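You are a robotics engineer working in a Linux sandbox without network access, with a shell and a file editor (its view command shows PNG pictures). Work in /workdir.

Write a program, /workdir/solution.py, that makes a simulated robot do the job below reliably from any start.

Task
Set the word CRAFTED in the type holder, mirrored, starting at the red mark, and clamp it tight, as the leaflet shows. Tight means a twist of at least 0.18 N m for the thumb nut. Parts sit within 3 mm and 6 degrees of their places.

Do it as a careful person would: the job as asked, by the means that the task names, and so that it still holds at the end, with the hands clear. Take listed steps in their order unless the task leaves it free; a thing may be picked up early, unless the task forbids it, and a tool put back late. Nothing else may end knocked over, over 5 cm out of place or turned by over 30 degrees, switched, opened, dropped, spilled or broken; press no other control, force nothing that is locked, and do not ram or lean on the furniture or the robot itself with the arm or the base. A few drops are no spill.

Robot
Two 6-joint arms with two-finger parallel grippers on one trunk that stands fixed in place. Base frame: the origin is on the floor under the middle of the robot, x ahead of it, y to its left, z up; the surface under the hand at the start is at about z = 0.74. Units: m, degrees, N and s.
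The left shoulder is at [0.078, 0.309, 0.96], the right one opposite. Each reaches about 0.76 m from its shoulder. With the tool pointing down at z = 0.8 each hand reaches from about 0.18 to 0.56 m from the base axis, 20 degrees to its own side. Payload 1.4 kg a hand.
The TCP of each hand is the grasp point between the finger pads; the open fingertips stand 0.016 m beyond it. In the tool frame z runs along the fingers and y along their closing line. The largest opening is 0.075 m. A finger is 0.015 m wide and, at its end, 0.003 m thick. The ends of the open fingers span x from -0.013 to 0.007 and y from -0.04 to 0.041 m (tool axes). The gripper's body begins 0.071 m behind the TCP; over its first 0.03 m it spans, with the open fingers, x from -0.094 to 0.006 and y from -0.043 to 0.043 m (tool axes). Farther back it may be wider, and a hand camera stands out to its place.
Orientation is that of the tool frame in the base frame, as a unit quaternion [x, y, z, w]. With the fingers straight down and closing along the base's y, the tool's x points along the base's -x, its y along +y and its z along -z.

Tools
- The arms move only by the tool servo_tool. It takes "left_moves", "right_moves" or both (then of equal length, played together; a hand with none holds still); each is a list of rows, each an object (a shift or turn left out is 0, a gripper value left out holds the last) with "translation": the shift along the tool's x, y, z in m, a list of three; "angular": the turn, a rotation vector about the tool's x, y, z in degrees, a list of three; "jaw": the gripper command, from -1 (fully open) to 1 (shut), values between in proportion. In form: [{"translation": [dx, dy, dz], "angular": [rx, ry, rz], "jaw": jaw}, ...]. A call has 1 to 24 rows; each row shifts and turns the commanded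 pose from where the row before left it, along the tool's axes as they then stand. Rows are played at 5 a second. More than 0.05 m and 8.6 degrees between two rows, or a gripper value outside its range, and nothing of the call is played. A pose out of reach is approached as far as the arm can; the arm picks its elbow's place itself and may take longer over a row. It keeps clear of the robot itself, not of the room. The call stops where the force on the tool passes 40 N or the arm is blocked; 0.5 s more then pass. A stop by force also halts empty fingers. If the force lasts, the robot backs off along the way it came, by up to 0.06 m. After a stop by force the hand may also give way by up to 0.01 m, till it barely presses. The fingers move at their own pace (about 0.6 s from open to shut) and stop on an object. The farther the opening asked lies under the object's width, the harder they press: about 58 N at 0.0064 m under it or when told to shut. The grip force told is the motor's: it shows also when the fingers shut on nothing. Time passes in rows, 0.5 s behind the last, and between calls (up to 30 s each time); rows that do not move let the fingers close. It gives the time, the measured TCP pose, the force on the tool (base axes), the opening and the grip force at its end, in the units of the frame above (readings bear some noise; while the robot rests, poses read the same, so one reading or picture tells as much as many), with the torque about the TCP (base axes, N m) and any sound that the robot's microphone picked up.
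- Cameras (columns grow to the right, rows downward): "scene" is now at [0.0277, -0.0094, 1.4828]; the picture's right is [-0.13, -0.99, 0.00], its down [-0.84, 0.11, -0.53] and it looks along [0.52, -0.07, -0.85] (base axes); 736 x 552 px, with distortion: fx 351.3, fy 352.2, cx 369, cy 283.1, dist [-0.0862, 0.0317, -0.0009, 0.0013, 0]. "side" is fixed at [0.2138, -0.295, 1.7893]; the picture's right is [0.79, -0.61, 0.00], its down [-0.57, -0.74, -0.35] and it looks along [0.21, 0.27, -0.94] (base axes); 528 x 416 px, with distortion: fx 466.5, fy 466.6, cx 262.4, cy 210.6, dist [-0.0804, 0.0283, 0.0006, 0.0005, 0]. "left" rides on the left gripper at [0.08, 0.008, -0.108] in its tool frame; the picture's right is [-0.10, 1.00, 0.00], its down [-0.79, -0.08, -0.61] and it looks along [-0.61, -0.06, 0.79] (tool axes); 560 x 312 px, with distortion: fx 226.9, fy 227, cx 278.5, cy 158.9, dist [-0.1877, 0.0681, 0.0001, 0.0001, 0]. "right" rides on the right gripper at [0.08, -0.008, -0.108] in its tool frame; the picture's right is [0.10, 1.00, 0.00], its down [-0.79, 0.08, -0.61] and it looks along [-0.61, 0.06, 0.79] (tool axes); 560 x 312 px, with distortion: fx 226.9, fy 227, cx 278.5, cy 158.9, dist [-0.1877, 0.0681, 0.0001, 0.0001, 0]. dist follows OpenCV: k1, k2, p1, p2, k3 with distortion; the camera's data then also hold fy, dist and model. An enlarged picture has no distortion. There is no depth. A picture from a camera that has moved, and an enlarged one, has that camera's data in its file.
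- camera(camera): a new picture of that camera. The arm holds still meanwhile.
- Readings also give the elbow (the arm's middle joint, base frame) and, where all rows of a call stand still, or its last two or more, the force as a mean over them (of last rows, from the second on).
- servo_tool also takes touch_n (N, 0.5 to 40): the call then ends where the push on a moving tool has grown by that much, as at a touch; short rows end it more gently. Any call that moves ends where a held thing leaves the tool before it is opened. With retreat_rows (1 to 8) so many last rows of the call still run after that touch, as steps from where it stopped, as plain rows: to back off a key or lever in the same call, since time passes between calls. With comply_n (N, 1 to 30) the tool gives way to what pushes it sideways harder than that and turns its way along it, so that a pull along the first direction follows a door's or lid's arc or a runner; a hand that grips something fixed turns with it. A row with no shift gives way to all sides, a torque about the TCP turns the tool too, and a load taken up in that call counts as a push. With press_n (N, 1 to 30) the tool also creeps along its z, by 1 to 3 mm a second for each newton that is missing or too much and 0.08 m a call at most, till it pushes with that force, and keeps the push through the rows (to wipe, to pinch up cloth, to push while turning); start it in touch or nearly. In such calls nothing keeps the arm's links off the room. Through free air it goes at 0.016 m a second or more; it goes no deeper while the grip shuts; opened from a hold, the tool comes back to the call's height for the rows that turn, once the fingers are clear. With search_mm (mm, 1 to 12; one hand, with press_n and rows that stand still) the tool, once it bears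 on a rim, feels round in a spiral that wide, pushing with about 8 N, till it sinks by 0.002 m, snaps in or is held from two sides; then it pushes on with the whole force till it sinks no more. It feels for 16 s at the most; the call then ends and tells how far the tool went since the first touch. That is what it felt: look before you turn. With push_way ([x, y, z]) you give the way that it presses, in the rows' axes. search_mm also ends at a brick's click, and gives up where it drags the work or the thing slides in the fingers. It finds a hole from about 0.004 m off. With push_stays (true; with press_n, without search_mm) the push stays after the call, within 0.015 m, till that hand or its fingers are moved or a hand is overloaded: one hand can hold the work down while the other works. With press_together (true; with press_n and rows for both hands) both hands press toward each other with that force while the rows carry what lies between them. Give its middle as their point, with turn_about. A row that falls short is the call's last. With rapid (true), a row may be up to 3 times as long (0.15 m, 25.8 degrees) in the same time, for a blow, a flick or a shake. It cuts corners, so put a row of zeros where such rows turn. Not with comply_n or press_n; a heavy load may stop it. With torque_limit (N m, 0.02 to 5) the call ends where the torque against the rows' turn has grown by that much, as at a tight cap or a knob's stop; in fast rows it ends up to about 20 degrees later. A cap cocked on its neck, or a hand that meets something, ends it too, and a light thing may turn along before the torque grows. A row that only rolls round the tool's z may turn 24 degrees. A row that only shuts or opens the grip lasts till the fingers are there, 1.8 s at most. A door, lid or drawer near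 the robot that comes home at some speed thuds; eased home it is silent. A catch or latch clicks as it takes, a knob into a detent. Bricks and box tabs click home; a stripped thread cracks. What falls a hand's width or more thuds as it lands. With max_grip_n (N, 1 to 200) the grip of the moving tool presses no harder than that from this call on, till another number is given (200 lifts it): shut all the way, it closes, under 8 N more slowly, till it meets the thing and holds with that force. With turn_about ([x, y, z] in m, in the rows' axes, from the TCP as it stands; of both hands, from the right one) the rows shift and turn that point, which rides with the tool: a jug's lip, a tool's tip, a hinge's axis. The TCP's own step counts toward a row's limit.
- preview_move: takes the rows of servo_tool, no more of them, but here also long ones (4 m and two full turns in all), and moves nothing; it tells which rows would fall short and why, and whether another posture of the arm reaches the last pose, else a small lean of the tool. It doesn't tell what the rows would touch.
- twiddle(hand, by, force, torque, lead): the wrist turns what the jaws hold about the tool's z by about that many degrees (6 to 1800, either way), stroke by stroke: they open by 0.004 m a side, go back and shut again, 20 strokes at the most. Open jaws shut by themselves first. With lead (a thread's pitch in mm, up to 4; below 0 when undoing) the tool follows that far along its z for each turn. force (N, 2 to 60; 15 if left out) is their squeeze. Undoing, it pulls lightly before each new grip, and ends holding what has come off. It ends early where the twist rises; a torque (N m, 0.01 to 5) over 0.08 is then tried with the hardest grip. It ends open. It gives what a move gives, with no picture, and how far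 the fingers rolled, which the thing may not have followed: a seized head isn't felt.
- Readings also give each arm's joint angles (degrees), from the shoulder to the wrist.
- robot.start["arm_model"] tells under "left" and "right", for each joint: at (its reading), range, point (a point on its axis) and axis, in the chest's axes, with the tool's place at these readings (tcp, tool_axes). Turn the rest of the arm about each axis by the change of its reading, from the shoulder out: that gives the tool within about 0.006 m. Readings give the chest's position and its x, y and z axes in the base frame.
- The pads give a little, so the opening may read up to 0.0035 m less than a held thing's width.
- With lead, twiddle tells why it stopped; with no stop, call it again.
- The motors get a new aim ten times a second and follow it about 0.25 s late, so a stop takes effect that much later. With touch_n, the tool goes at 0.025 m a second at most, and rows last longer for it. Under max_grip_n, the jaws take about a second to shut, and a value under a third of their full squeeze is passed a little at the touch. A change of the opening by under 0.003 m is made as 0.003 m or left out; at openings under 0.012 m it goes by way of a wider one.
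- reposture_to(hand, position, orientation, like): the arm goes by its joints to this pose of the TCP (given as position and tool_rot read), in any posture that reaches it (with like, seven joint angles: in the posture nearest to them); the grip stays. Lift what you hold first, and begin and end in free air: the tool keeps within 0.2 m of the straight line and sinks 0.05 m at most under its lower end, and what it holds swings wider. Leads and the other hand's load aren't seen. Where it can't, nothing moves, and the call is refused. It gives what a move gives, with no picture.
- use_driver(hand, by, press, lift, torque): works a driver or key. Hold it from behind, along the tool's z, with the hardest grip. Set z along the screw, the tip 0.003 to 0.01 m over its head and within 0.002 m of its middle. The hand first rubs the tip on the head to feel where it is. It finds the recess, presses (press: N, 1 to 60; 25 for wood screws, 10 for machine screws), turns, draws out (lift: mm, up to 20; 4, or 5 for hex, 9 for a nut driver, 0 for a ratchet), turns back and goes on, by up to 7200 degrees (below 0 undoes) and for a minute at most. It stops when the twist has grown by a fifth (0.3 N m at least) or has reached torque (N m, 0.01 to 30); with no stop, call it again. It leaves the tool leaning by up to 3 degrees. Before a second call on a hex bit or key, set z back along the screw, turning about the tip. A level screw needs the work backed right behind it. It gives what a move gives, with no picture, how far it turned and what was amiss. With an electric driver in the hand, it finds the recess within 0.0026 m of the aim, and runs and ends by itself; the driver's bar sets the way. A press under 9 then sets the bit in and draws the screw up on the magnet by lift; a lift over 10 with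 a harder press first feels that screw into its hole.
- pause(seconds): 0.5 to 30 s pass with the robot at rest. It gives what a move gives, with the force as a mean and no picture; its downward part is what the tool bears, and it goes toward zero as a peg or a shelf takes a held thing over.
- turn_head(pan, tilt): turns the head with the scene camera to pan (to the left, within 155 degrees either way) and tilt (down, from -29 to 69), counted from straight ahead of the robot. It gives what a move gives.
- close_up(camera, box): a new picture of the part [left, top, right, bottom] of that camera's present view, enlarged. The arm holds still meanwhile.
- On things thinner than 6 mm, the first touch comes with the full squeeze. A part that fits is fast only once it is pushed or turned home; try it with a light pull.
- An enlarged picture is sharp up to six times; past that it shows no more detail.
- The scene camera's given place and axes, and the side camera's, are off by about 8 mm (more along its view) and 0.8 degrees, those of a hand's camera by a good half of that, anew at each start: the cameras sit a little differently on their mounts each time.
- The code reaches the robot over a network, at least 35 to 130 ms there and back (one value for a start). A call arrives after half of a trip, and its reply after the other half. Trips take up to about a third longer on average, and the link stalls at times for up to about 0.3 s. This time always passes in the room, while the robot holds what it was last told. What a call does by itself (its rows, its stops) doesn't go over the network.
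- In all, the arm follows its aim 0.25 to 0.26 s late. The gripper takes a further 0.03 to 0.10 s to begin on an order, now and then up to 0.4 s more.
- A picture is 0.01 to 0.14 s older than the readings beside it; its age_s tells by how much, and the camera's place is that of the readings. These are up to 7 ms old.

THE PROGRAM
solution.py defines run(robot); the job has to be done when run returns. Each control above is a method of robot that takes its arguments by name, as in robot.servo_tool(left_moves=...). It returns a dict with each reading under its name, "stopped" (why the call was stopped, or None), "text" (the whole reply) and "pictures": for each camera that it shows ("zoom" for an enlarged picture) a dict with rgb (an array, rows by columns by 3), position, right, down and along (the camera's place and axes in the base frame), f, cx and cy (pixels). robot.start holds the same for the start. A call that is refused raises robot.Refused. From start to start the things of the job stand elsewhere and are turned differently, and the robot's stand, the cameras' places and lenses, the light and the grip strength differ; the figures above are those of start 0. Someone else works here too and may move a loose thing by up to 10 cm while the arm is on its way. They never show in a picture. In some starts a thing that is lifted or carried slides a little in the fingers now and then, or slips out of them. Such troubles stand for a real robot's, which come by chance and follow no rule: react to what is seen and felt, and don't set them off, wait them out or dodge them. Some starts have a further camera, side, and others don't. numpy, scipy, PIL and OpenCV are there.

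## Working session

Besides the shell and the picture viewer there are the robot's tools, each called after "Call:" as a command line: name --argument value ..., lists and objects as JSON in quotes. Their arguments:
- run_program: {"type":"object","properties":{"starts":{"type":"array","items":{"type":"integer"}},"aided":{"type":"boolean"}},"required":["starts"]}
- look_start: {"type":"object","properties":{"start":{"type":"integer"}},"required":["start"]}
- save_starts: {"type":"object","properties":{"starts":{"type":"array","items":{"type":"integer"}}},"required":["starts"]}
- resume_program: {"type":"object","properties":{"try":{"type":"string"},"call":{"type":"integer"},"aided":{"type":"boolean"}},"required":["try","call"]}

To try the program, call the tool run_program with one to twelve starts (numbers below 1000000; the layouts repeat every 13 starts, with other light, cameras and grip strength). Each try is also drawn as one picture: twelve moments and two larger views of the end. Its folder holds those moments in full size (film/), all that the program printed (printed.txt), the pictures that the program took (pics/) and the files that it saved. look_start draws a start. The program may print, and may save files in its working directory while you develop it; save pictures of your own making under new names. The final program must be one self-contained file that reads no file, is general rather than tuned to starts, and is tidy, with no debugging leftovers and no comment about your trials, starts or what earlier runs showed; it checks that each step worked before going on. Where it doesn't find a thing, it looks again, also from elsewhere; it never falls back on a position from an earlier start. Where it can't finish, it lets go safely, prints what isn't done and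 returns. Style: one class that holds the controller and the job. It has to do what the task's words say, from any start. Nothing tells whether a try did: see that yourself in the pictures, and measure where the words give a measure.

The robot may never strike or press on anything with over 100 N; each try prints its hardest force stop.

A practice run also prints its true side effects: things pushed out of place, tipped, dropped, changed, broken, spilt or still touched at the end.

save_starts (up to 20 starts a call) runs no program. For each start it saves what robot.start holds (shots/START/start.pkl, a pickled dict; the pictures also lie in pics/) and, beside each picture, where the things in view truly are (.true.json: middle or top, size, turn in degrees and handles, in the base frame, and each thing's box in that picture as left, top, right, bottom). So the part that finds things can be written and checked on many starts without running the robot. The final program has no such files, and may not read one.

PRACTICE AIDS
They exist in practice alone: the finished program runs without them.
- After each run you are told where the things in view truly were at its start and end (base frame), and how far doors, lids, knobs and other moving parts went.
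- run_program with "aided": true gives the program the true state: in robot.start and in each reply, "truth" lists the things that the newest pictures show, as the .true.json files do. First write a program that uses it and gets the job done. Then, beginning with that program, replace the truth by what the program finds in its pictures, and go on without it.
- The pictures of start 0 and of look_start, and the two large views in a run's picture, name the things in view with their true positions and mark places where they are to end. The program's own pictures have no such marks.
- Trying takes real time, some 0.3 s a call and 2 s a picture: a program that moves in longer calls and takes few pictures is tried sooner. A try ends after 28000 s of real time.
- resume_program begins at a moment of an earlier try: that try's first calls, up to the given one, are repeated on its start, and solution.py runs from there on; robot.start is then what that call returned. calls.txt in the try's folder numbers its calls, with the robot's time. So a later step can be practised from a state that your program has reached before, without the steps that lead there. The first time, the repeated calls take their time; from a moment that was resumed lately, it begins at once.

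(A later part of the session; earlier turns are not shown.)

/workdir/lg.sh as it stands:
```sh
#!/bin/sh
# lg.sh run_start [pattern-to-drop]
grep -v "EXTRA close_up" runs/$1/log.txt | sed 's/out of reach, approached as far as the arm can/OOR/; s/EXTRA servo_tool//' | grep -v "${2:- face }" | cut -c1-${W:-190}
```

Call:
run_program --starts '[13,14,15,16,17,18,19,20,21,23]' --aided true

```text
start 13: the program ran to its end; ended at 2043 s after 1041 calls; force stops 0; side effects: none; picture: runs/026_start13/film.png
truly, at the start (base frame, m): type holder middle [0.501, -0.076, 0.758], turned -95.0 degrees; brass letter c middle [0.577, 0.231, 0.761], turned -21.0 degrees; brass letter r middle [0.648, 0.182, 0.755], turned -161.0 degrees; brass letter a middle [0.408, 0.007, 0.755], turned 15.0 degrees; brass letter f middle [0.655, 0.124, 0.755], turned 46.0 degrees; brass letter t middle [0.56, 0.11, 0.761], turned 84.0 degrees; brass letter e middle [0.415, 0.222, 0.755], turned -82.0 degrees; brass letter d middle [0.593, 0.165, 0.761], turned -85.0 degrees; blank spacer middle [0.657, -0.394, 0.752], turned -180.0 degrees; clamp plate middle [0.575, -0.335, 0.756], turned -90.0 degrees; thumb nut middle [0.505, -0.33, 0.751], turned 90.0 degrees; thumb nut middle [0.384, -0.284, 0.745], turned -113.0 degrees; yellow duster middle [0.541, 0.434, 0.75], its own corners [[0.682, 0.357, 0.741], [0.617, 0.542, 0.741], [0.438, 0.536, 0.743], [0.431, 0.359, 0.741]], 58% lying open; clamp plate board middle [0.54, -0.335, 0.747], turned -90.0 degrees; brass letter p middle [0.487, 0.165, 0.761], turned 88.0 degrees; brass letter g middle [0.54, 0.165, 0.761], turned -95.0 degrees
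truly, at the end (base frame, m): type holder middle [0.501, -0.076, 0.758], turned -95.0 degrees; brass letter c middle [0.497, -0.127, 0.765], turned -95.0 degrees; brass letter r middle [0.498, -0.112, 0.765], turned -95.0 degrees; brass letter a middle [0.5, -0.096, 0.765], turned -95.0 degrees; brass letter f middle [0.501, -0.081, 0.765], turned -95.0 degrees; brass letter t middle [0.502, -0.068, 0.765], turned -95.0 degrees; brass letter e middle [0.503, -0.055, 0.765], turned -96.0 degrees; brass letter d middle [0.505, -0.041, 0.765], turned -96.0 degrees; blank spacer middle [0.507, -0.026, 0.763], turned -94.0 degrees; clamp plate middle [0.502, -0.076, 0.764], turned 84.0 degrees; thumb nut middle [0.511, 0.02, 0.771], turned 42.0 degrees; thumb nut middle [0.493, -0.173, 0.771], turned 143.0 degrees; yellow duster middle [0.541, 0.434, 0.75], its own corners [[0.682, 0.357, 0.741], [0.617, 0.542, 0.741], [0.438, 0.536, 0.743], [0.431, 0.359, 0.741]], 58% lying open; clamp plate board middle [0.537, -0.335, 0.747], turned -90.0 degrees; brass letter p middle [0.487, 0.165, 0.761], turned 88.0 degrees
cpu 211; setbacks 2: the plate can't be set the way it is held x1; the nut doesn't get tight x1 []

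start 14: the program ran to its end; ended at 1902 s after 984 calls; force stops 0; side effects: none; picture: runs/026_start14/film.png
truly, at the start (base frame, m): type holder middle [0.515, -0.08, 0.758], turned -90.0 degrees; brass letter c middle [0.551, 0.249, 0.761], turned -28.0 degrees; brass letter r middle [0.746, 0.23, 0.755], turned 95.0 degrees; brass letter a middle [0.39, 0.151, 0.755], turned 16.0 degrees; brass letter f middle [0.588, 0.027, 0.755], turned -92.0 degrees; brass letter t middle [0.506, 0.11, 0.761], turned 32.0 degrees; brass letter e middle [0.472, 0.274, 0.761], turned -179.0 degrees; brass letter d middle [0.676, 0.186, 0.755], turned -99.0 degrees; blank spacer middle [0.393, -0.243, 0.752], turned 161.0 degrees; clamp plate middle [0.574, -0.335, 0.756], turned -90.0 degrees; thumb nut middle [0.504, -0.33, 0.751], turned 90.0 degrees; thumb nut middle [0.286, -0.336, 0.745], turned -81.0 degrees; clamp plate board middle [0.539, -0.335, 0.747], turned -90.0 degrees; yellow duster middle [0.541, 0.434, 0.75], its own corners [[0.682, 0.357, 0.741], [0.617, 0.542, 0.741], [0.438, 0.536, 0.743], [0.431, 0.359, 0.741]], 58% lying open; brass letter p middle [0.483, 0.186, 0.761], turned 92.0 degrees; brass letter g middle [0.535, 0.189, 0.761], turned -91.0 degrees
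truly, at the end (base frame, m): type holder middle [0.515, -0.08, 0.758], turned -90.0 degrees; brass letter c middle [0.515, -0.131, 0.765], turned -90.0 degrees; brass letter r middle [0.515, -0.116, 0.765], turned -90.0 degrees; brass letter a middle [0.516, -0.1, 0.765], turned -90.0 degrees; brass letter f middle [0.516, -0.085, 0.765], turned -90.0 degrees; brass letter t middle [0.516, -0.072, 0.765], turned -90.0 degrees; brass letter e middle [0.516, -0.059, 0.765], turned -90.0 degrees; brass letter d middle [0.516, -0.045, 0.765], turned -90.0 degrees; blank spacer middle [0.516, -0.031, 0.762], turned -90.0 degrees; clamp plate middle [0.516, -0.08, 0.764], turned 90.0 degrees; thumb nut middle [0.516, -0.177, 0.771], turned -10.0 degrees; thumb nut middle [0.516, 0.017, 0.771], turned 41.0 degrees; yellow duster middle [0.541, 0.434, 0.75], its own corners [[0.682, 0.357, 0.741], [0.617, 0.542, 0.741], [0.438, 0.536, 0.743], [0.431, 0.359, 0.741]], 58% lying open; clamp plate board middle [0.539, -0.335, 0.747], turned -90.0 degrees; brass letter p middle [0.483, 0.186, 0.761], turned 92.0 degrees; brass letter g middle [0.536, 0.189, 0.761], turned -91.0 degrees
cpu 91; setbacks 1: the grip on the F is wrong x1 []

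start 15: the program ran to its end; ended at 1964 s after 1089 calls; force stops 0; side effects: none; picture: runs/026_start15/film.png
truly, at the start (base frame, m): type holder middle [0.503, 0.021, 0.758], turned -91.0 degrees; brass letter c middle [0.52, 0.339, 0.761], turned -93.0 degrees; brass letter r middle [0.691, 0.289, 0.755], turned -115.0 degrees; brass letter a middle [0.404, 0.225, 0.748], turned -109.0 degrees; brass letter f middle [0.563, 0.14, 0.755], turned 61.0 degrees; brass letter t middle [0.498, 0.18, 0.761], turned -8.0 degrees; brass letter e middle [0.485, 0.327, 0.761], turned 22.0 degrees; brass letter d middle [0.573, 0.21, 0.761], turned 171.0 degrees; blank spacer middle [0.566, -0.086, 0.752], turned -63.0 degrees; clamp plate middle [0.575, -0.235, 0.756], turned -90.0 degrees; thumb nut middle [0.505, -0.23, 0.751], turned 90.0 degrees; thumb nut middle [0.43, -0.024, 0.745], turned 42.0 degrees; clamp plate board middle [0.54, -0.235, 0.747], turned -90.0 degrees; brass letter p middle [0.459, 0.285, 0.761], turned 81.0 degrees; yellow duster middle [0.541, 0.534, 0.75], its own corners [[0.682, 0.457, 0.741], [0.617, 0.642, 0.741], [0.438, 0.636, 0.743], [0.431, 0.459, 0.741]], 58% lying open; brass letter g middle [0.512, 0.278, 0.761], turned -102.0 degrees
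truly, at the end (base frame, m): type holder middle [0.503, 0.021, 0.758], turned -91.0 degrees; brass letter c middle [0.503, -0.03, 0.765], turned -91.0 degrees; brass letter r middle [0.503, -0.015, 0.765], turned -91.0 degrees; brass letter a middle [0.503, 0.001, 0.765], turned -91.0 degrees; brass letter f middle [0.503, 0.016, 0.765], turned -91.0 degrees; brass letter t middle [0.504, 0.029, 0.765], turned -91.0 degrees; brass letter e middle [0.504, 0.042, 0.765], turned -91.0 degrees; brass letter d middle [0.504, 0.056, 0.765], turned -91.0 degrees; blank spacer middle [0.504, 0.071, 0.762], turned 91.0 degrees; clamp plate middle [0.504, 0.021, 0.764], turned -91.0 degrees; thumb nut middle [0.505, 0.118, 0.771], turned 27.0 degrees; thumb nut middle [0.502, -0.076, 0.771], turned -55.0 degrees; brass letter p middle [0.459, 0.284, 0.761], turned 81.0 degrees; yellow duster middle [0.541, 0.534, 0.75], its own corners [[0.682, 0.457, 0.741], [0.617, 0.642, 0.741], [0.438, 0.636, 0.743], [0.431, 0.459, 0.741]], 58% lying open; brass letter g middle [0.512, 0.278, 0.761], turned -102.0 degrees; letter board middle [0.512, 0.278, 0.743], turned -97.0 degrees
cpu 137; setbacks 1: the nut doesn't get tight x1 []

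start 16: the program ran to its end; ended at 1943 s after 1057 calls; force stops 0; side effects: none; picture: runs/026_start16/film.png
truly, at the start (base frame, m): type holder middle [0.524, -0.179, 0.758], turned -91.0 degrees; brass letter c middle [0.523, 0.205, 0.749], turned 2.0 degrees; brass letter r middle [0.738, 0.117, 0.755], turned 106.0 degrees; brass letter a middle [0.413, -0.091, 0.755], turned 79.0 degrees; brass letter f middle [0.562, 0.016, 0.761], turned -119.0 degrees; brass letter t middle [0.534, -0.028, 0.761], turned -14.0 degrees; brass letter e middle [0.485, 0.095, 0.761], turned -120.0 degrees; brass letter d middle [0.587, 0.056, 0.761], turned 4.0 degrees; blank spacer middle [0.399, -0.138, 0.752], turned 95.0 degrees; clamp plate middle [0.575, -0.436, 0.756], turned -89.0 degrees; thumb nut middle [0.505, -0.432, 0.751], turned 91.0 degrees; thumb nut middle [0.416, -0.527, 0.745], turned 121.0 degrees; yellow duster middle [0.541, 0.334, 0.75], its own corners [[0.682, 0.257, 0.741], [0.617, 0.442, 0.741], [0.438, 0.436, 0.743], [0.431, 0.259, 0.741]], 58% lying open; clamp plate board middle [0.54, -0.437, 0.747], turned -89.0 degrees; brass letter p middle [0.487, 0.065, 0.761], turned 89.0 degrees
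truly, at the end (base frame, m): type holder middle [0.524, -0.179, 0.758], turned -92.0 degrees; brass letter c middle [0.523, -0.23, 0.765], turned -92.0 degrees; brass letter r middle [0.523, -0.215, 0.765], turned -92.0 degrees; brass letter a middle [0.524, -0.199, 0.765], turned -92.0 degrees; brass letter f middle [0.524, -0.184, 0.765], turned -92.0 degrees; brass letter t middle [0.525, -0.171, 0.765], turned -92.0 degrees; brass letter e middle [0.525, -0.158, 0.765], turned -92.0 degrees; brass letter d middle [0.525, -0.143, 0.765], turned -92.0 degrees; blank spacer middle [0.526, -0.129, 0.762], turned 88.0 degrees; clamp plate middle [0.525, -0.179, 0.764], turned 88.0 degrees; thumb nut middle [0.522, -0.276, 0.771], turned 65.0 degrees; thumb nut middle [0.527, -0.082, 0.771], turned 23.0 degrees; clamp plate board middle [0.543, -0.436, 0.747], turned -90.0 degrees; yellow duster middle [0.541, 0.334, 0.75], its own corners [[0.682, 0.257, 0.741], [0.617, 0.442, 0.741], [0.438, 0.436, 0.743], [0.431, 0.259, 0.741]], 58% lying open
cpu 166; setbacks 3: the grip on the E is wrong x2; the nut doesn't get tight x1 []

start 17: the program ran to its end; ended at 1862 s after 1006 calls; force stops 0; side effects: none; picture: runs/026_start17/film.png
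truly, at the start (base frame, m): type holder middle [0.491, -0.081, 0.758], turned -81.0 degrees; brass letter c middle [0.542, 0.257, 0.761], turned 5.0 degrees; brass letter r middle [0.611, 0.257, 0.761], turned 131.0 degrees; brass letter a middle [0.412, 0.043, 0.755], turned 125.0 degrees; brass letter f middle [0.603, -0.04, 0.755], turned -104.0 degrees; brass letter t middle [0.531, 0.102, 0.761], turned 159.0 degrees; brass letter e middle [0.419, 0.133, 0.755], turned -124.0 degrees; brass letter d middle [0.653, 0.156, 0.748], turned 146.0 degrees; blank spacer middle [0.707, -0.307, 0.752], turned 170.0 degrees; clamp plate middle [0.575, -0.365, 0.756], turned -99.0 degrees; thumb nut middle [0.507, -0.349, 0.751], turned 81.0 degrees; thumb nut middle [0.414, -0.254, 0.745], turned 33.0 degrees; brass letter p middle [0.499, 0.157, 0.761], turned 92.0 degrees; brass letter g middle [0.552, 0.16, 0.761], turned -91.0 degrees; letter board middle [0.552, 0.16, 0.743], turned -87.0 degrees; clamp plate board middle [0.541, -0.36, 0.747], turned -99.0 degrees
truly, at the end (base frame, m): type holder middle [0.491, -0.081, 0.758], turned -81.0 degrees; brass letter c middle [0.5, -0.131, 0.765], turned -81.0 degrees; brass letter r middle [0.497, -0.116, 0.765], turned -81.0 degrees; brass letter a middle [0.495, -0.1, 0.765], turned -81.0 degrees; brass letter f middle [0.492, -0.086, 0.765], turned -81.0 degrees; brass letter t middle [0.491, -0.073, 0.765], turned -81.0 degrees; brass letter e middle [0.488, -0.06, 0.765], turned -81.0 degrees; brass letter d middle [0.486, -0.046, 0.765], turned -81.0 degrees; blank spacer middle [0.484, -0.032, 0.762], turned -81.0 degrees; clamp plate middle [0.491, -0.081, 0.764], turned -81.0 degrees; thumb nut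 middle [0.476, 0.015, 0.771], turned -14.0 degrees; thumb nut middle [0.507, -0.177, 0.771], turned -60.0 degrees; yellow duster middle [0.541, 0.434, 0.75], its own corners [[0.682, 0.357, 0.741], [0.617, 0.542, 0.741], [0.438, 0.536, 0.743], [0.431, 0.359, 0.741]], 58% lying open; clamp plate board middle [0.542, -0.36, 0.747], turned -99.0 degrees
cpu 162; setbacks 2: the brass isn't where it was x1; the nut doesn't get tight x1 []

start 18: the program ran to its end; ended at 2491 s after 1078 calls; force stops 0; side effects: none; picture: runs/026_start18/film.png
truly, at the start (base frame, m): type holder middle [0.512, -0.127, 0.758], turned -93.0 degrees; brass letter c middle [0.569, 0.169, 0.761], turned 167.0 degrees; brass letter r middle [0.648, 0.185, 0.755], turned 142.0 degrees; brass letter a middle [0.421, -0.073, 0.755], turned -94.0 degrees; brass letter f middle [0.598, 0.062, 0.761], turned -22.0 degrees; brass letter t middle [0.541, 0.028, 0.761], turned -80.0 degrees; brass letter e middle [0.437, 0.169, 0.746], turned -5.0 degrees; brass letter d middle [0.65, 0.005, 0.755], turned 57.0 degrees; blank spacer middle [0.712, -0.459, 0.752], turned 90.0 degrees; clamp plate middle [0.572, -0.387, 0.756], turned -89.0 degrees; thumb nut middle [0.502, -0.383, 0.751], turned 91.0 degrees; thumb nut middle [0.439, -0.204, 0.745], turned 155.0 degrees; yellow duster middle [0.541, 0.384, 0.75], its own corners [[0.682, 0.307, 0.741], [0.617, 0.492, 0.741], [0.438, 0.486, 0.743], [0.431, 0.309, 0.741]], 58% lying open; clamp plate board middle [0.537, -0.387, 0.747], turned -89.0 degrees; brass letter p middle [0.479, 0.116, 0.761], turned 87.0 degrees; brass letter g middle [0.532, 0.115, 0.761], turned -96.0 degrees
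truly, at the end (base frame, m): type holder middle [0.513, -0.128, 0.758], turned -93.0 degrees; brass letter c middle [0.511, -0.178, 0.765], turned -93.0 degrees; brass letter r middle [0.512, -0.164, 0.765], turned -93.0 degrees; brass letter a middle [0.513, -0.147, 0.765], turned -93.0 degrees; brass letter f middle [0.513, -0.133, 0.765], turned -93.0 degrees; brass letter t middle [0.514, -0.12, 0.765], turned -93.0 degrees; brass letter e middle [0.515, -0.106, 0.765], turned -93.0 degrees; brass letter d middle [0.516, -0.092, 0.765], turned -93.0 degrees; blank spacer middle [0.516, -0.077, 0.763], turned 88.0 degrees; clamp plate middle [0.514, -0.127, 0.764], turned 87.0 degrees; thumb nut middle [0.519, -0.031, 0.771], turned 96.0 degrees; thumb nut middle [0.509, -0.225, 0.771], turned 47.0 degrees; clamp plate board middle [0.537, -0.387, 0.747], turned -89.0 degrees; yellow duster middle [0.541, 0.384, 0.75], its own corners [[0.682, 0.307, 0.741], [0.617, 0.492, 0.741], [0.438, 0.486, 0.743], [0.431, 0.309, 0.741]], 58% lying open
cpu 478; setbacks 3: the right arm doesn't reach that far x1; the spacer doesn't go into the slot x1; the grip on the nut is wrong x1 []

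start 19: the program ran to its end; ended at 2180 s after 1073 calls; force stops 0; side effects: none; picture: runs/026_start19/film.png
truly, at the start (base frame, m): type holder middle [0.519, -0.082, 0.758], turned -92.0 degrees; brass letter c middle [0.563, 0.3, 0.761], turned 112.0 degrees; brass letter r middle [0.66, 0.253, 0.755], turned -94.0 degrees; brass letter a middle [0.474, 0.161, 0.761], turned 75.0 degrees; brass letter f middle [0.66, 0.039, 0.755], turned -86.0 degrees; brass letter t middle [0.514, 0.073, 0.747], turned -155.0 degrees; brass letter e middle [0.475, 0.239, 0.761], turned -8.0 degrees; brass letter d middle [0.727, 0.157, 0.755], turned 89.0 degrees; blank spacer middle [0.647, -0.257, 0.752], turned -128.0 degrees; clamp plate middle [0.575, -0.335, 0.756], turned -90.0 degrees; thumb nut middle [0.505, -0.33, 0.751], turned 90.0 degrees; thumb nut middle [0.448, -0.132, 0.745], turned 18.0 degrees; brass letter p middle [0.493, 0.195, 0.761], turned 93.0 degrees; brass letter g middle [0.546, 0.199, 0.761], turned -90.0 degrees; letter board middle [0.546, 0.199, 0.743], turned -86.0 degrees; clamp plate board middle [0.54, -0.335, 0.747], turned -90.0 degrees
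truly, at the end (base frame, m): type holder middle [0.519, -0.082, 0.758], turned -92.0 degrees; brass letter c middle [0.518, -0.133, 0.765], turned -92.0 degrees; brass letter r middle [0.519, -0.118, 0.765], turned -93.0 degrees; brass letter a middle [0.519, -0.102, 0.765], turned -93.0 degrees; brass letter f middle [0.52, -0.087, 0.765], turned -93.0 degrees; brass letter t middle [0.521, -0.074, 0.765], turned -92.0 degrees; brass letter e middle [0.521, -0.061, 0.765], turned -92.0 degrees; brass letter d middle [0.522, -0.046, 0.765], turned -92.0 degrees; blank spacer middle [0.522, -0.03, 0.762], turned -92.0 degrees; clamp plate middle [0.521, -0.082, 0.764], turned 87.0 degrees; thumb nut middle [0.525, 0.015, 0.771], turned 19.0 degrees; thumb nut middle [0.516, -0.179, 0.771], turned -83.0 degrees; yellow duster middle [0.541, 0.434, 0.75], its own corners [[0.682, 0.357, 0.741], [0.616, 0.542, 0.741], [0.437, 0.536, 0.743], [0.431, 0.36, 0.741]], 58% lying open; clamp plate board middle [0.541, -0.335, 0.747], turned -90.0 degrees; brass letter p middle [0.494, 0.195, 0.761], turned 93.0 degrees
cpu 185; setbacks 0:  []

start 20: the program ran to its end; ended at 2047 s after 1031 calls; force stops 0; side effects: none; picture: runs/026_start20/film.png
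truly, at the start (base frame, m): type holder middle [0.515, -0.08, 0.758], turned -90.0 degrees; brass letter c middle [0.528, 0.25, 0.761], turned -97.0 degrees; brass letter r middle [0.655, 0.206, 0.755], turned -101.0 degrees; brass letter a middle [0.437, 0.161, 0.761], turned -122.0 degrees; brass letter f middle [0.651, 0.059, 0.755], turned 175.0 degrees; brass letter t middle [0.514, 0.057, 0.749], turned -174.0 degrees; brass letter e middle [0.476, 0.261, 0.761], turned -106.0 degrees; brass letter d middle [0.719, 0.174, 0.755], turned 164.0 degrees; blank spacer middle [0.668, -0.253, 0.752], turned -176.0 degrees; clamp plate middle [0.572, -0.346, 0.756], turned -92.0 degrees; thumb nut middle [0.502, -0.339, 0.751], turned 88.0 degrees; thumb nut middle [0.412, -0.198, 0.745], turned -27.0 degrees; yellow duster middle [0.541, 0.434, 0.75], its own corners [[0.682, 0.357, 0.741], [0.616, 0.542, 0.741], [0.437, 0.536, 0.743], [0.431, 0.36, 0.741]], 58% lying open; clamp plate board middle [0.537, -0.345, 0.747], turned -92.0 degrees; brass letter p middle [0.464, 0.2, 0.761], turned 77.0 degrees; brass letter g middle [0.515, 0.189, 0.761], turned -106.0 degrees
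truly, at the end (base frame, m): type holder middle [0.515, -0.08, 0.758], turned -90.0 degrees; brass letter c middle [0.516, -0.131, 0.765], turned -90.0 degrees; brass letter r middle [0.516, -0.116, 0.765], turned -90.0 degrees; brass letter a middle [0.516, -0.1, 0.765], turned -90.0 degrees; brass letter f middle [0.516, -0.085, 0.765], turned -90.0 degrees; brass letter t middle [0.516, -0.072, 0.765], turned -90.0 degrees; brass letter e middle [0.516, -0.059, 0.765], turned -90.0 degrees; brass letter d middle [0.516, -0.044, 0.765], turned -90.0 degrees; blank spacer middle [0.516, -0.03, 0.762], turned -88.0 degrees; clamp plate middle [0.516, -0.079, 0.764], turned 90.0 degrees; thumb nut middle [0.516, 0.017, 0.771], turned 26.0 degrees; thumb nut middle [0.516, -0.177, 0.771], turned -128.0 degrees; yellow duster middle [0.541, 0.434, 0.75], its own corners [[0.682, 0.357, 0.741], [0.616, 0.542, 0.741], [0.437, 0.536, 0.743], [0.431, 0.36, 0.741]], 58% lying open; clamp plate board middle [0.537, -0.345, 0.747], turned -92.0 degrees; brass letter p middle [0.464, 0.2, 0.761], turned 77.0 degrees
cpu 265; setbacks 1: the grip on the C is wrong x1 []

start 21: the program ran to its end; ended at 395 s after 182 calls; force stops 0; side effects: none; picture: runs/026_start21/film.png
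truly, at the start (base frame, m): type holder middle [0.536, 0.023, 0.758], turned -94.0 degrees; brass letter c middle [0.521, 0.315, 0.761], turned -39.0 degrees; brass letter r middle [0.654, 0.285, 0.748], turned -173.0 degrees; brass letter a middle [0.422, 0.146, 0.755], turned 36.0 degrees; brass letter f middle [0.6, 0.166, 0.761], turned -113.0 degrees; brass letter t middle [0.54, 0.203, 0.761], turned 89.0 degrees; brass letter e middle [0.403, 0.274, 0.755], turned -11.0 degrees; brass letter d middle [0.603, 0.241, 0.761], turned -1.0 degrees; blank spacer middle [0.45, -0.101, 0.752], turned -166.0 degrees; clamp plate middle [0.574, -0.257, 0.756], turned -85.0 degrees; thumb nut middle [0.504, -0.258, 0.751], turned 95.0 degrees; thumb nut middle [0.365, -0.126, 0.745], turned -15.0 degrees; yellow duster middle [0.541, 0.534, 0.75], its own corners [[0.682, 0.457, 0.741], [0.617, 0.642, 0.741], [0.438, 0.636, 0.743], [0.431, 0.459, 0.741]], 58% lying open; brass letter p middle [0.487, 0.265, 0.761], turned 89.0 degrees; brass letter g middle [0.54, 0.265, 0.761], turned -94.0 degrees; letter board middle [0.54, 0.265, 0.743], turned -90.0 degrees
truly, at the end (base frame, m): type holder middle [0.536, 0.023, 0.758], turned -94.0 degrees; brass letter c middle [0.533, -0.028, 0.765], turned -94.0 degrees; brass letter r middle [0.634, 0.292, 0.748], turned -113.0 degrees; brass letter a middle [0.422, 0.146, 0.755], turned 36.0 degrees; brass letter f middle [0.6, 0.166, 0.761], turned -113.0 degrees; brass letter t middle [0.54, 0.203, 0.761], turned 88.0 degrees; brass letter e middle [0.403, 0.274, 0.755], turned -11.0 degrees; brass letter d middle [0.603, 0.241, 0.761], turned -2.0 degrees; blank spacer middle [0.45, -0.101, 0.752], turned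 -166.0 degrees; clamp plate middle [0.574, -0.257, 0.756], turned -85.0 degrees; thumb nut middle [0.504, -0.258, 0.751], turned 95.0 degrees; thumb nut middle [0.365, -0.126, 0.745], turned -15.0 degrees; brass letter p middle [0.487, 0.265, 0.761], turned 88.0 degrees; yellow duster middle [0.541, 0.534, 0.75], its own corners [[0.682, 0.457, 0.741], [0.617, 0.642, 0.741], [0.438, 0.636, 0.743], [0.431, 0.459, 0.741]], 58% lying open; brass letter g middle [0.54, 0.265, 0.761], turned -95.0 degrees; letter board middle [0.54, 0.265, 0.743], turned -90.0 degrees
cpu 104; setbacks 10: the left arm stopped in row 5 (left hand): the held thing left the tool; the commanded pose is now the measured one x1; no hand can get at the brass x9 ['Not done: set the R, set the A, set the F, set the T, set the E, set the D, set the spacer, put the plate on, put a nut on, put a nut on, tighten a nut, tighten a nut, tighten a nut']

start 23: the program ran to its end; ended at 2133 s after 1046 calls; force stops 0; side effects: none; picture: runs/026_start23/film.png
truly, at the start (base frame, m): type holder middle [0.497, -0.175, 0.758], turned -90.0 degrees; brass letter c middle [0.559, 0.162, 0.761], turned 116.0 degrees; brass letter r middle [0.661, 0.156, 0.749], turned -80.0 degrees; brass letter a middle [0.432, 0.029, 0.755], turned 78.0 degrees; brass letter f middle [0.596, -0.149, 0.755], turned -6.0 degrees; brass letter t middle [0.556, -0.013, 0.761], turned -50.0 degrees; brass letter e middle [0.43, 0.158, 0.755], turned 171.0 degrees; brass letter d middle [0.67, 0.042, 0.755], turned 103.0 degrees; blank spacer middle [0.637, -0.294, 0.752], turned -154.0 degrees; clamp plate middle [0.575, -0.435, 0.756], turned -90.0 degrees; thumb nut middle [0.505, -0.43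, 0.751], turned 90.0 degrees; thumb nut middle [0.403, -0.258, 0.745], turned -64.0 degrees; yellow duster middle [0.541, 0.334, 0.75], its own corners [[0.682, 0.257, 0.741], [0.616, 0.442, 0.741], [0.437, 0.436, 0.743], [0.431, 0.26, 0.741]], 58% lying open; clamp plate board middle [0.54, -0.435, 0.747], turned -90.0 degrees; brass letter p middle [0.487, 0.065, 0.761], turned 89.0 degrees; brass letter g middle [0.54, 0.065, 0.761], turned -94.0 degrees
truly, at the end (base frame, m): type holder middle [0.497, -0.175, 0.758], turned -90.0 degrees; brass letter c middle [0.498, -0.225, 0.765], turned -90.0 degrees; brass letter r middle [0.498, -0.211, 0.765], turned -90.0 degrees; brass letter a middle [0.498, -0.194, 0.765], turned -90.0 degrees; brass letter f middle [0.498, -0.18, 0.765], turned -90.0 degrees; brass letter t middle [0.498, -0.167, 0.765], turned -90.0 degrees; brass letter e middle [0.498, -0.153, 0.765], turned -90.0 degrees; brass letter d middle [0.498, -0.139, 0.765], turned -90.0 degrees; blank spacer middle [0.499, -0.125, 0.762], turned -90.0 degrees; clamp plate middle [0.498, -0.175, 0.764], turned 89.0 degrees; thumb nut middle [0.499, -0.078, 0.771], turned -8.0 degrees; thumb nut middle [0.498, -0.272, 0.771], turned -166.0 degrees; clamp plate board middle [0.54, -0.435, 0.747], turned -90.0 degrees; yellow duster middle [0.541, 0.334, 0.75], its own corners [[0.682, 0.257, 0.741], [0.616, 0.442, 0.741], [0.437, 0.436, 0.743], [0.431, 0.26, 0.741]], 58% lying open
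cpu 164; setbacks 1: the grip on the E is wrong x1 []
```

```bash
cd /workdir; W=200 ./lg.sh 026_start21 | tail -42 | head -24; for s in 13 14 15 16 17 18 19 20 23; do echo "== $s"; W=170 ./lg.sh 026_start$s "stops so far\| face \| twists" | grep "Looking again\|opening\|MOVED\|EXTRA\|STOP\|FAIL\|SOUND"; done
```

```text
[15 t9] survey 14 [('brass', 's', 0.77)]
[45 t74] advance C upright left direct [8.0, 38.0, 109.0, 3.0, -27.0, 40.0]
[51 t88] take C [1.  0.7 0.6]
[62 t112] line_up C [-0.1 -0.6 14.5 -0.1 -0.2  0.1]
[63 t114] lowered -0.0003
[73 t127] row C 0.85 0.2 -0.6
[79 t127] survey 13 [('brass', 's', 0.76)]
[82 t140] advance brass side left (array([0.36, 0.09]), -77) [-3.0, 70.0, 47.0, 32.0, 6.0, -8.0]
[93 t179] take brass [-0.8  0.6 -1.8]
[99 t199] take brass [-0.6  0.   0.6]
[103 t206] STOP servo_tool stopped in row 5 (left hand): the held thing left the tool; the commanded pose is now the measured one
Looking again, as the left arm stopped in row 5 (left hand): the held thing left the tool; the commanded pose is now the measured one.
[111 t215] survey 13 [('brass', 's', 0.86)]
Looking again, as no hand can get at the brass.
[118 t236] survey 13 [('brass', 's', 0.83)]
Looking again, as no hand can get at the brass.
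[125 t255] survey 13 [('brass', 's', 0.72)]
Looking again, as no hand can get at the brass.
[133 t274] survey 13 [('brass', 's', 0.81)]
Looking again, as no hand can get at the brass.
[142 t294] survey 13 [('brass', 's', 0.7)]
Looking again, as no hand can get at the brass.
[151 t315] survey 13 [('brass', 's', 0.69)]
Looking again, as no hand can get at the brass.
== 13
[317 t638] MOVED brass letter d [-2.  0.  0.]
Looking again, as the plate can't be set the way it is held.
[721 t1472] MOVED thumb nut [ 18. 193.   6.]
Looking again, as the nut doesn't get tight.
[1022 t2015] MOVED thumb nut [ -18. -193.    0.]
== 14
[178 t358] MOVED brass letter f [-4.  0.  0.]
[179 t361] opening 0.0189 0.016 0.016
Looking again, as the grip on the F is wrong.
[191 t386] MOVED brass letter f [ 4. -1.  0.]
[198 t408] MOVED brass letter f [-2.  0.  0.]
[423 t900] MOVED clamp plate [-2.  0.  0.]
[719 t1476] MOVED thumb nut [  0. 194.   6.]
[968 t1878] MOVED thumb nut [   0. -194.    0.]
== 15
[782 t1546] MOVED thumb nut [  3. 194.   6.]
Looking again, as the nut doesn't get tight.
[1072 t1937] MOVED thumb nut [  -3. -194.    0.]
== 16
[272 t541] MOVED brass letter t [-1. -2.  0.]
[308 t618] opening 0.0187 0.016 0.016
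Looking again, as the grip on the E is wrong.
[326 t659] opening 0.0189 0.016 0.016
Looking again, as the grip on the E is wrong.
[468 t942] MOVED clamp plate [-3.  0.  0.]
[764 t1504] MOVED thumb nut [  5. 194.   6.]
Looking again, as the nut doesn't get tight.
[1040 t1920] MOVED thumb nut [  -5. -194.    0.]
== 17
[286 t562] look l brass FAIL 0.29 267 item [0. 0. 0. 0. 0. 0.] tool [0. 0. 0. 0. 0. 0.]
Looking again, as the brass isn't where it was.
[711 t1420] MOVED thumb nut [-31. 192.   6.]
Looking again, as the nut doesn't get tight.
[988 t1833] MOVED thumb nut [  31. -192.    0.]
== 18
[349 t693] MOVED brass letter d [0. 3. 0.]
Looking again, as the right arm doesn't reach that far.
Looking again, as the spacer doesn't go into the slot.
[834 t1972] MOVED thumb nut [  9. 194.   6.]
[899 t2212] opening 0.0
Looking again, as the grip on the nut is wrong.
[1060 t2438] MOVED thumb nut [ -10. -194.    0.]
== 19
[528 t1061] MOVED clamp plate [-2.  0.  0.]
[533 t1076] MOVED clamp plate [-2.  0.  0.]
[803 t1635] MOVED thumb nut [  8. 194.   6.]
[1050 t2140] MOVED thumb nut [  -9. -194.    0.]
== 20
[49 t90] opening 0.0189 0.016 0.016
Looking again, as the grip on the C is wrong.
[746 t1436] MOVED thumb nut [  0. 194.   6.]
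[1011 t2013] MOVED thumb nut [   0. -194.    0.]
== 23
[338 t703] opening 0.0188 0.016 0.016
Looking again, as the grip on the E is wrong.
[358 t748] MOVED brass letter e [-4. -2.  0.]
[526 t1126] MOVED clamp plate [-2.  0.  0.]
[533 t1148] MOVED clamp plate [-2.  1.  0.]
[813 t1735] MOVED thumb nut [  1. 194.   6.]
[1030 t2109] MOVED thumb nut [  -1. -194.    0.]
```

```bash
cd /workdir; for s in 13 14 15 16 17 18 19 20 23; do echo "== $s"; W=150 ./lg.sh 026_start$s | grep "heights\|stroke" | sed 's/^\[[0-9]* t[0-9]*\] //; s/stroke //' | awk '/heights/{printf "\n%s |", $0; next}{printf " %s@%.1f", $1, $2}'; echo; done
```

```text
== 13

heights [32.4, 31.9, 31.6, 31.1, 30.6, 30.0, 29.5, 28.9, 28.4, 27.9] | 0.08@27.4 0.09@26.9 0.1@26.5 0.41@26.4
heights [30.9, 30.6, 30.2, 29.7, 29.1, 29.1, 28.3, 28.0] | 0.08@27.5 0.05@27.1 0.1@26.6 0.09@26.3 0.07@25.7 0.09@25.1 0.09@24.8
heights [24.7] | 0.35@24.8
heights [26.1] | 0.4@26.2
== 14

heights [32.3, 32.0, 31.7, 31.1, 30.7, 30.2, 29.6, 29.0, 28.6, 27.9] | 0.05@27.3 0.07@27.0 0.07@26.3 0.35@26.2
heights [31.8, 31.6, 31.1, 30.9, 30.2, 29.8, 29.3, 28.9, 28.7, 28.1] | 0.11@27.6 0.07@27.6 0.04@26.7 0.09@26.5 0.08@26.2 0.03@25.4 0.41@25.7
heights [25.8] | 0.37@25.8
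== 15

heights [32.1, 31.6, 31.2, 30.8, 30.1, 29.7, 29.0, 28.7, 28.1] | 0.07@27.7 0.08@27.0 0.07@26.4 0.07@25.9 0.3@25.8
heights [31.2, 30.8, 30.4, 29.6, 29.2, 28.8, 28.2] | 0.08@27.9 0.07@27.4 0.09@26.6 0.12@26.2 0.06@25.6 0.1@25.3
heights [25.0] | 0.33@25.0
heights [25.6] | 0.32@25.6
== 16

heights [32.8, 32.3, 32.0, 31.3, 30.8, 30.2, 29.8, 29.3, 28.9, 28.1] | 0.05@27.6 0.08@27.1 0.07@26.5 0.31@26.5
heights [30.7, 30.2, 29.8, 29.4, 28.9, 28.3, 27.7] | 0.09@27.2 0.07@26.8 0.07@26.2 0.06@25.9 0.06@25.5 0.08@24.9
heights [24.9] | 0.3@24.7
heights [25.9] | 0.35@26.3
== 17

heights [32.2, 31.8, 31.5, 31.0, 30.6, 30.0, 29.5, 28.8, 28.5, 27.7] | 0.08@27.5 0.06@27.1 0.08@26.6 0.31@26.4
heights [31.4, 30.7, 30.3, 29.8, 29.3, 28.7, 28.2] | 0.07@27.8 0.07@27.3 0.07@26.8 0.1@25.8 0.1@25.4 0.04@24.8
heights [25.4] | 0.36@24.4
heights [26.2] | 0.36@26.4
== 18

heights [32.9, 32.6, 32.3, 31.9, 31.3, 30.8, 30.2, 29.6, 29.0, 28.4, 27.9] | 0.05@27.3 0.07@26.7 0.34@26.8
heights [31.4, 31.2, 31.3, 30.8, 30.4, 29.8, 29.3, 28.4, 28.5, 28.0] |
heights [27.5] | 0.07@27.2 0.09@26.8 0.11@26.2 0.06@25.7 0.31@25.4
heights [26.7] | 0.31@26.8
== 19

heights [32.8, 32.4, 31.9, 31.4, 31.0, 30.5, 29.9, 29.3, 28.8, 28.3, 27.7] | 0.09@27.1 0.06@26.7 0.35@26.7
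heights [32.1, 31.9, 31.3, 31.0, 30.8, 30.3, 30.0, 29.4, 29.1, 28.9, 28.4, 28.0] | 0.06@27.5 0.05@27.0 0.09@26.6 0.07@26.4 0.32@25.7
heights [26.6] | 0.35@26.5
== 20

heights [32.8, 32.4, 31.9, 31.4, 31.0, 30.7, 29.9, 29.4, 28.7, 28.2] | 0.06@27.8 0.06@27.3 0.13@26.5 0.31@26.5
heights [32.1, 31.7, 31.5, 31.0, 30.8, 30.4, 30.1, 29.9, 29.3, 29.1, 28.6, 28.3] | 0.09@28.0 0.09@27.7 0.07@27.3 0.07@27.0 0.07@26.5 0.09@25.8 0.26@25.9
heights [26.4] | 0.33@26.3
== 23

heights [32.7, 32.5, 32.0, 31.5, 31.0, 30.5, 29.9, 29.4, 28.8, 28.4, 28.0] | 0.07@27.5 0.09@26.9 0.34@26.7
heights [31.8, 31.3, 30.6, 30.3, 29.6, 29.3, 28.7, 28.4, 27.9] | 0.08@27.2 0.05@26.3 0.09@26.1 0.1@25.7 0.35@24.5
heights [26.2] | 0.42@26.2
```

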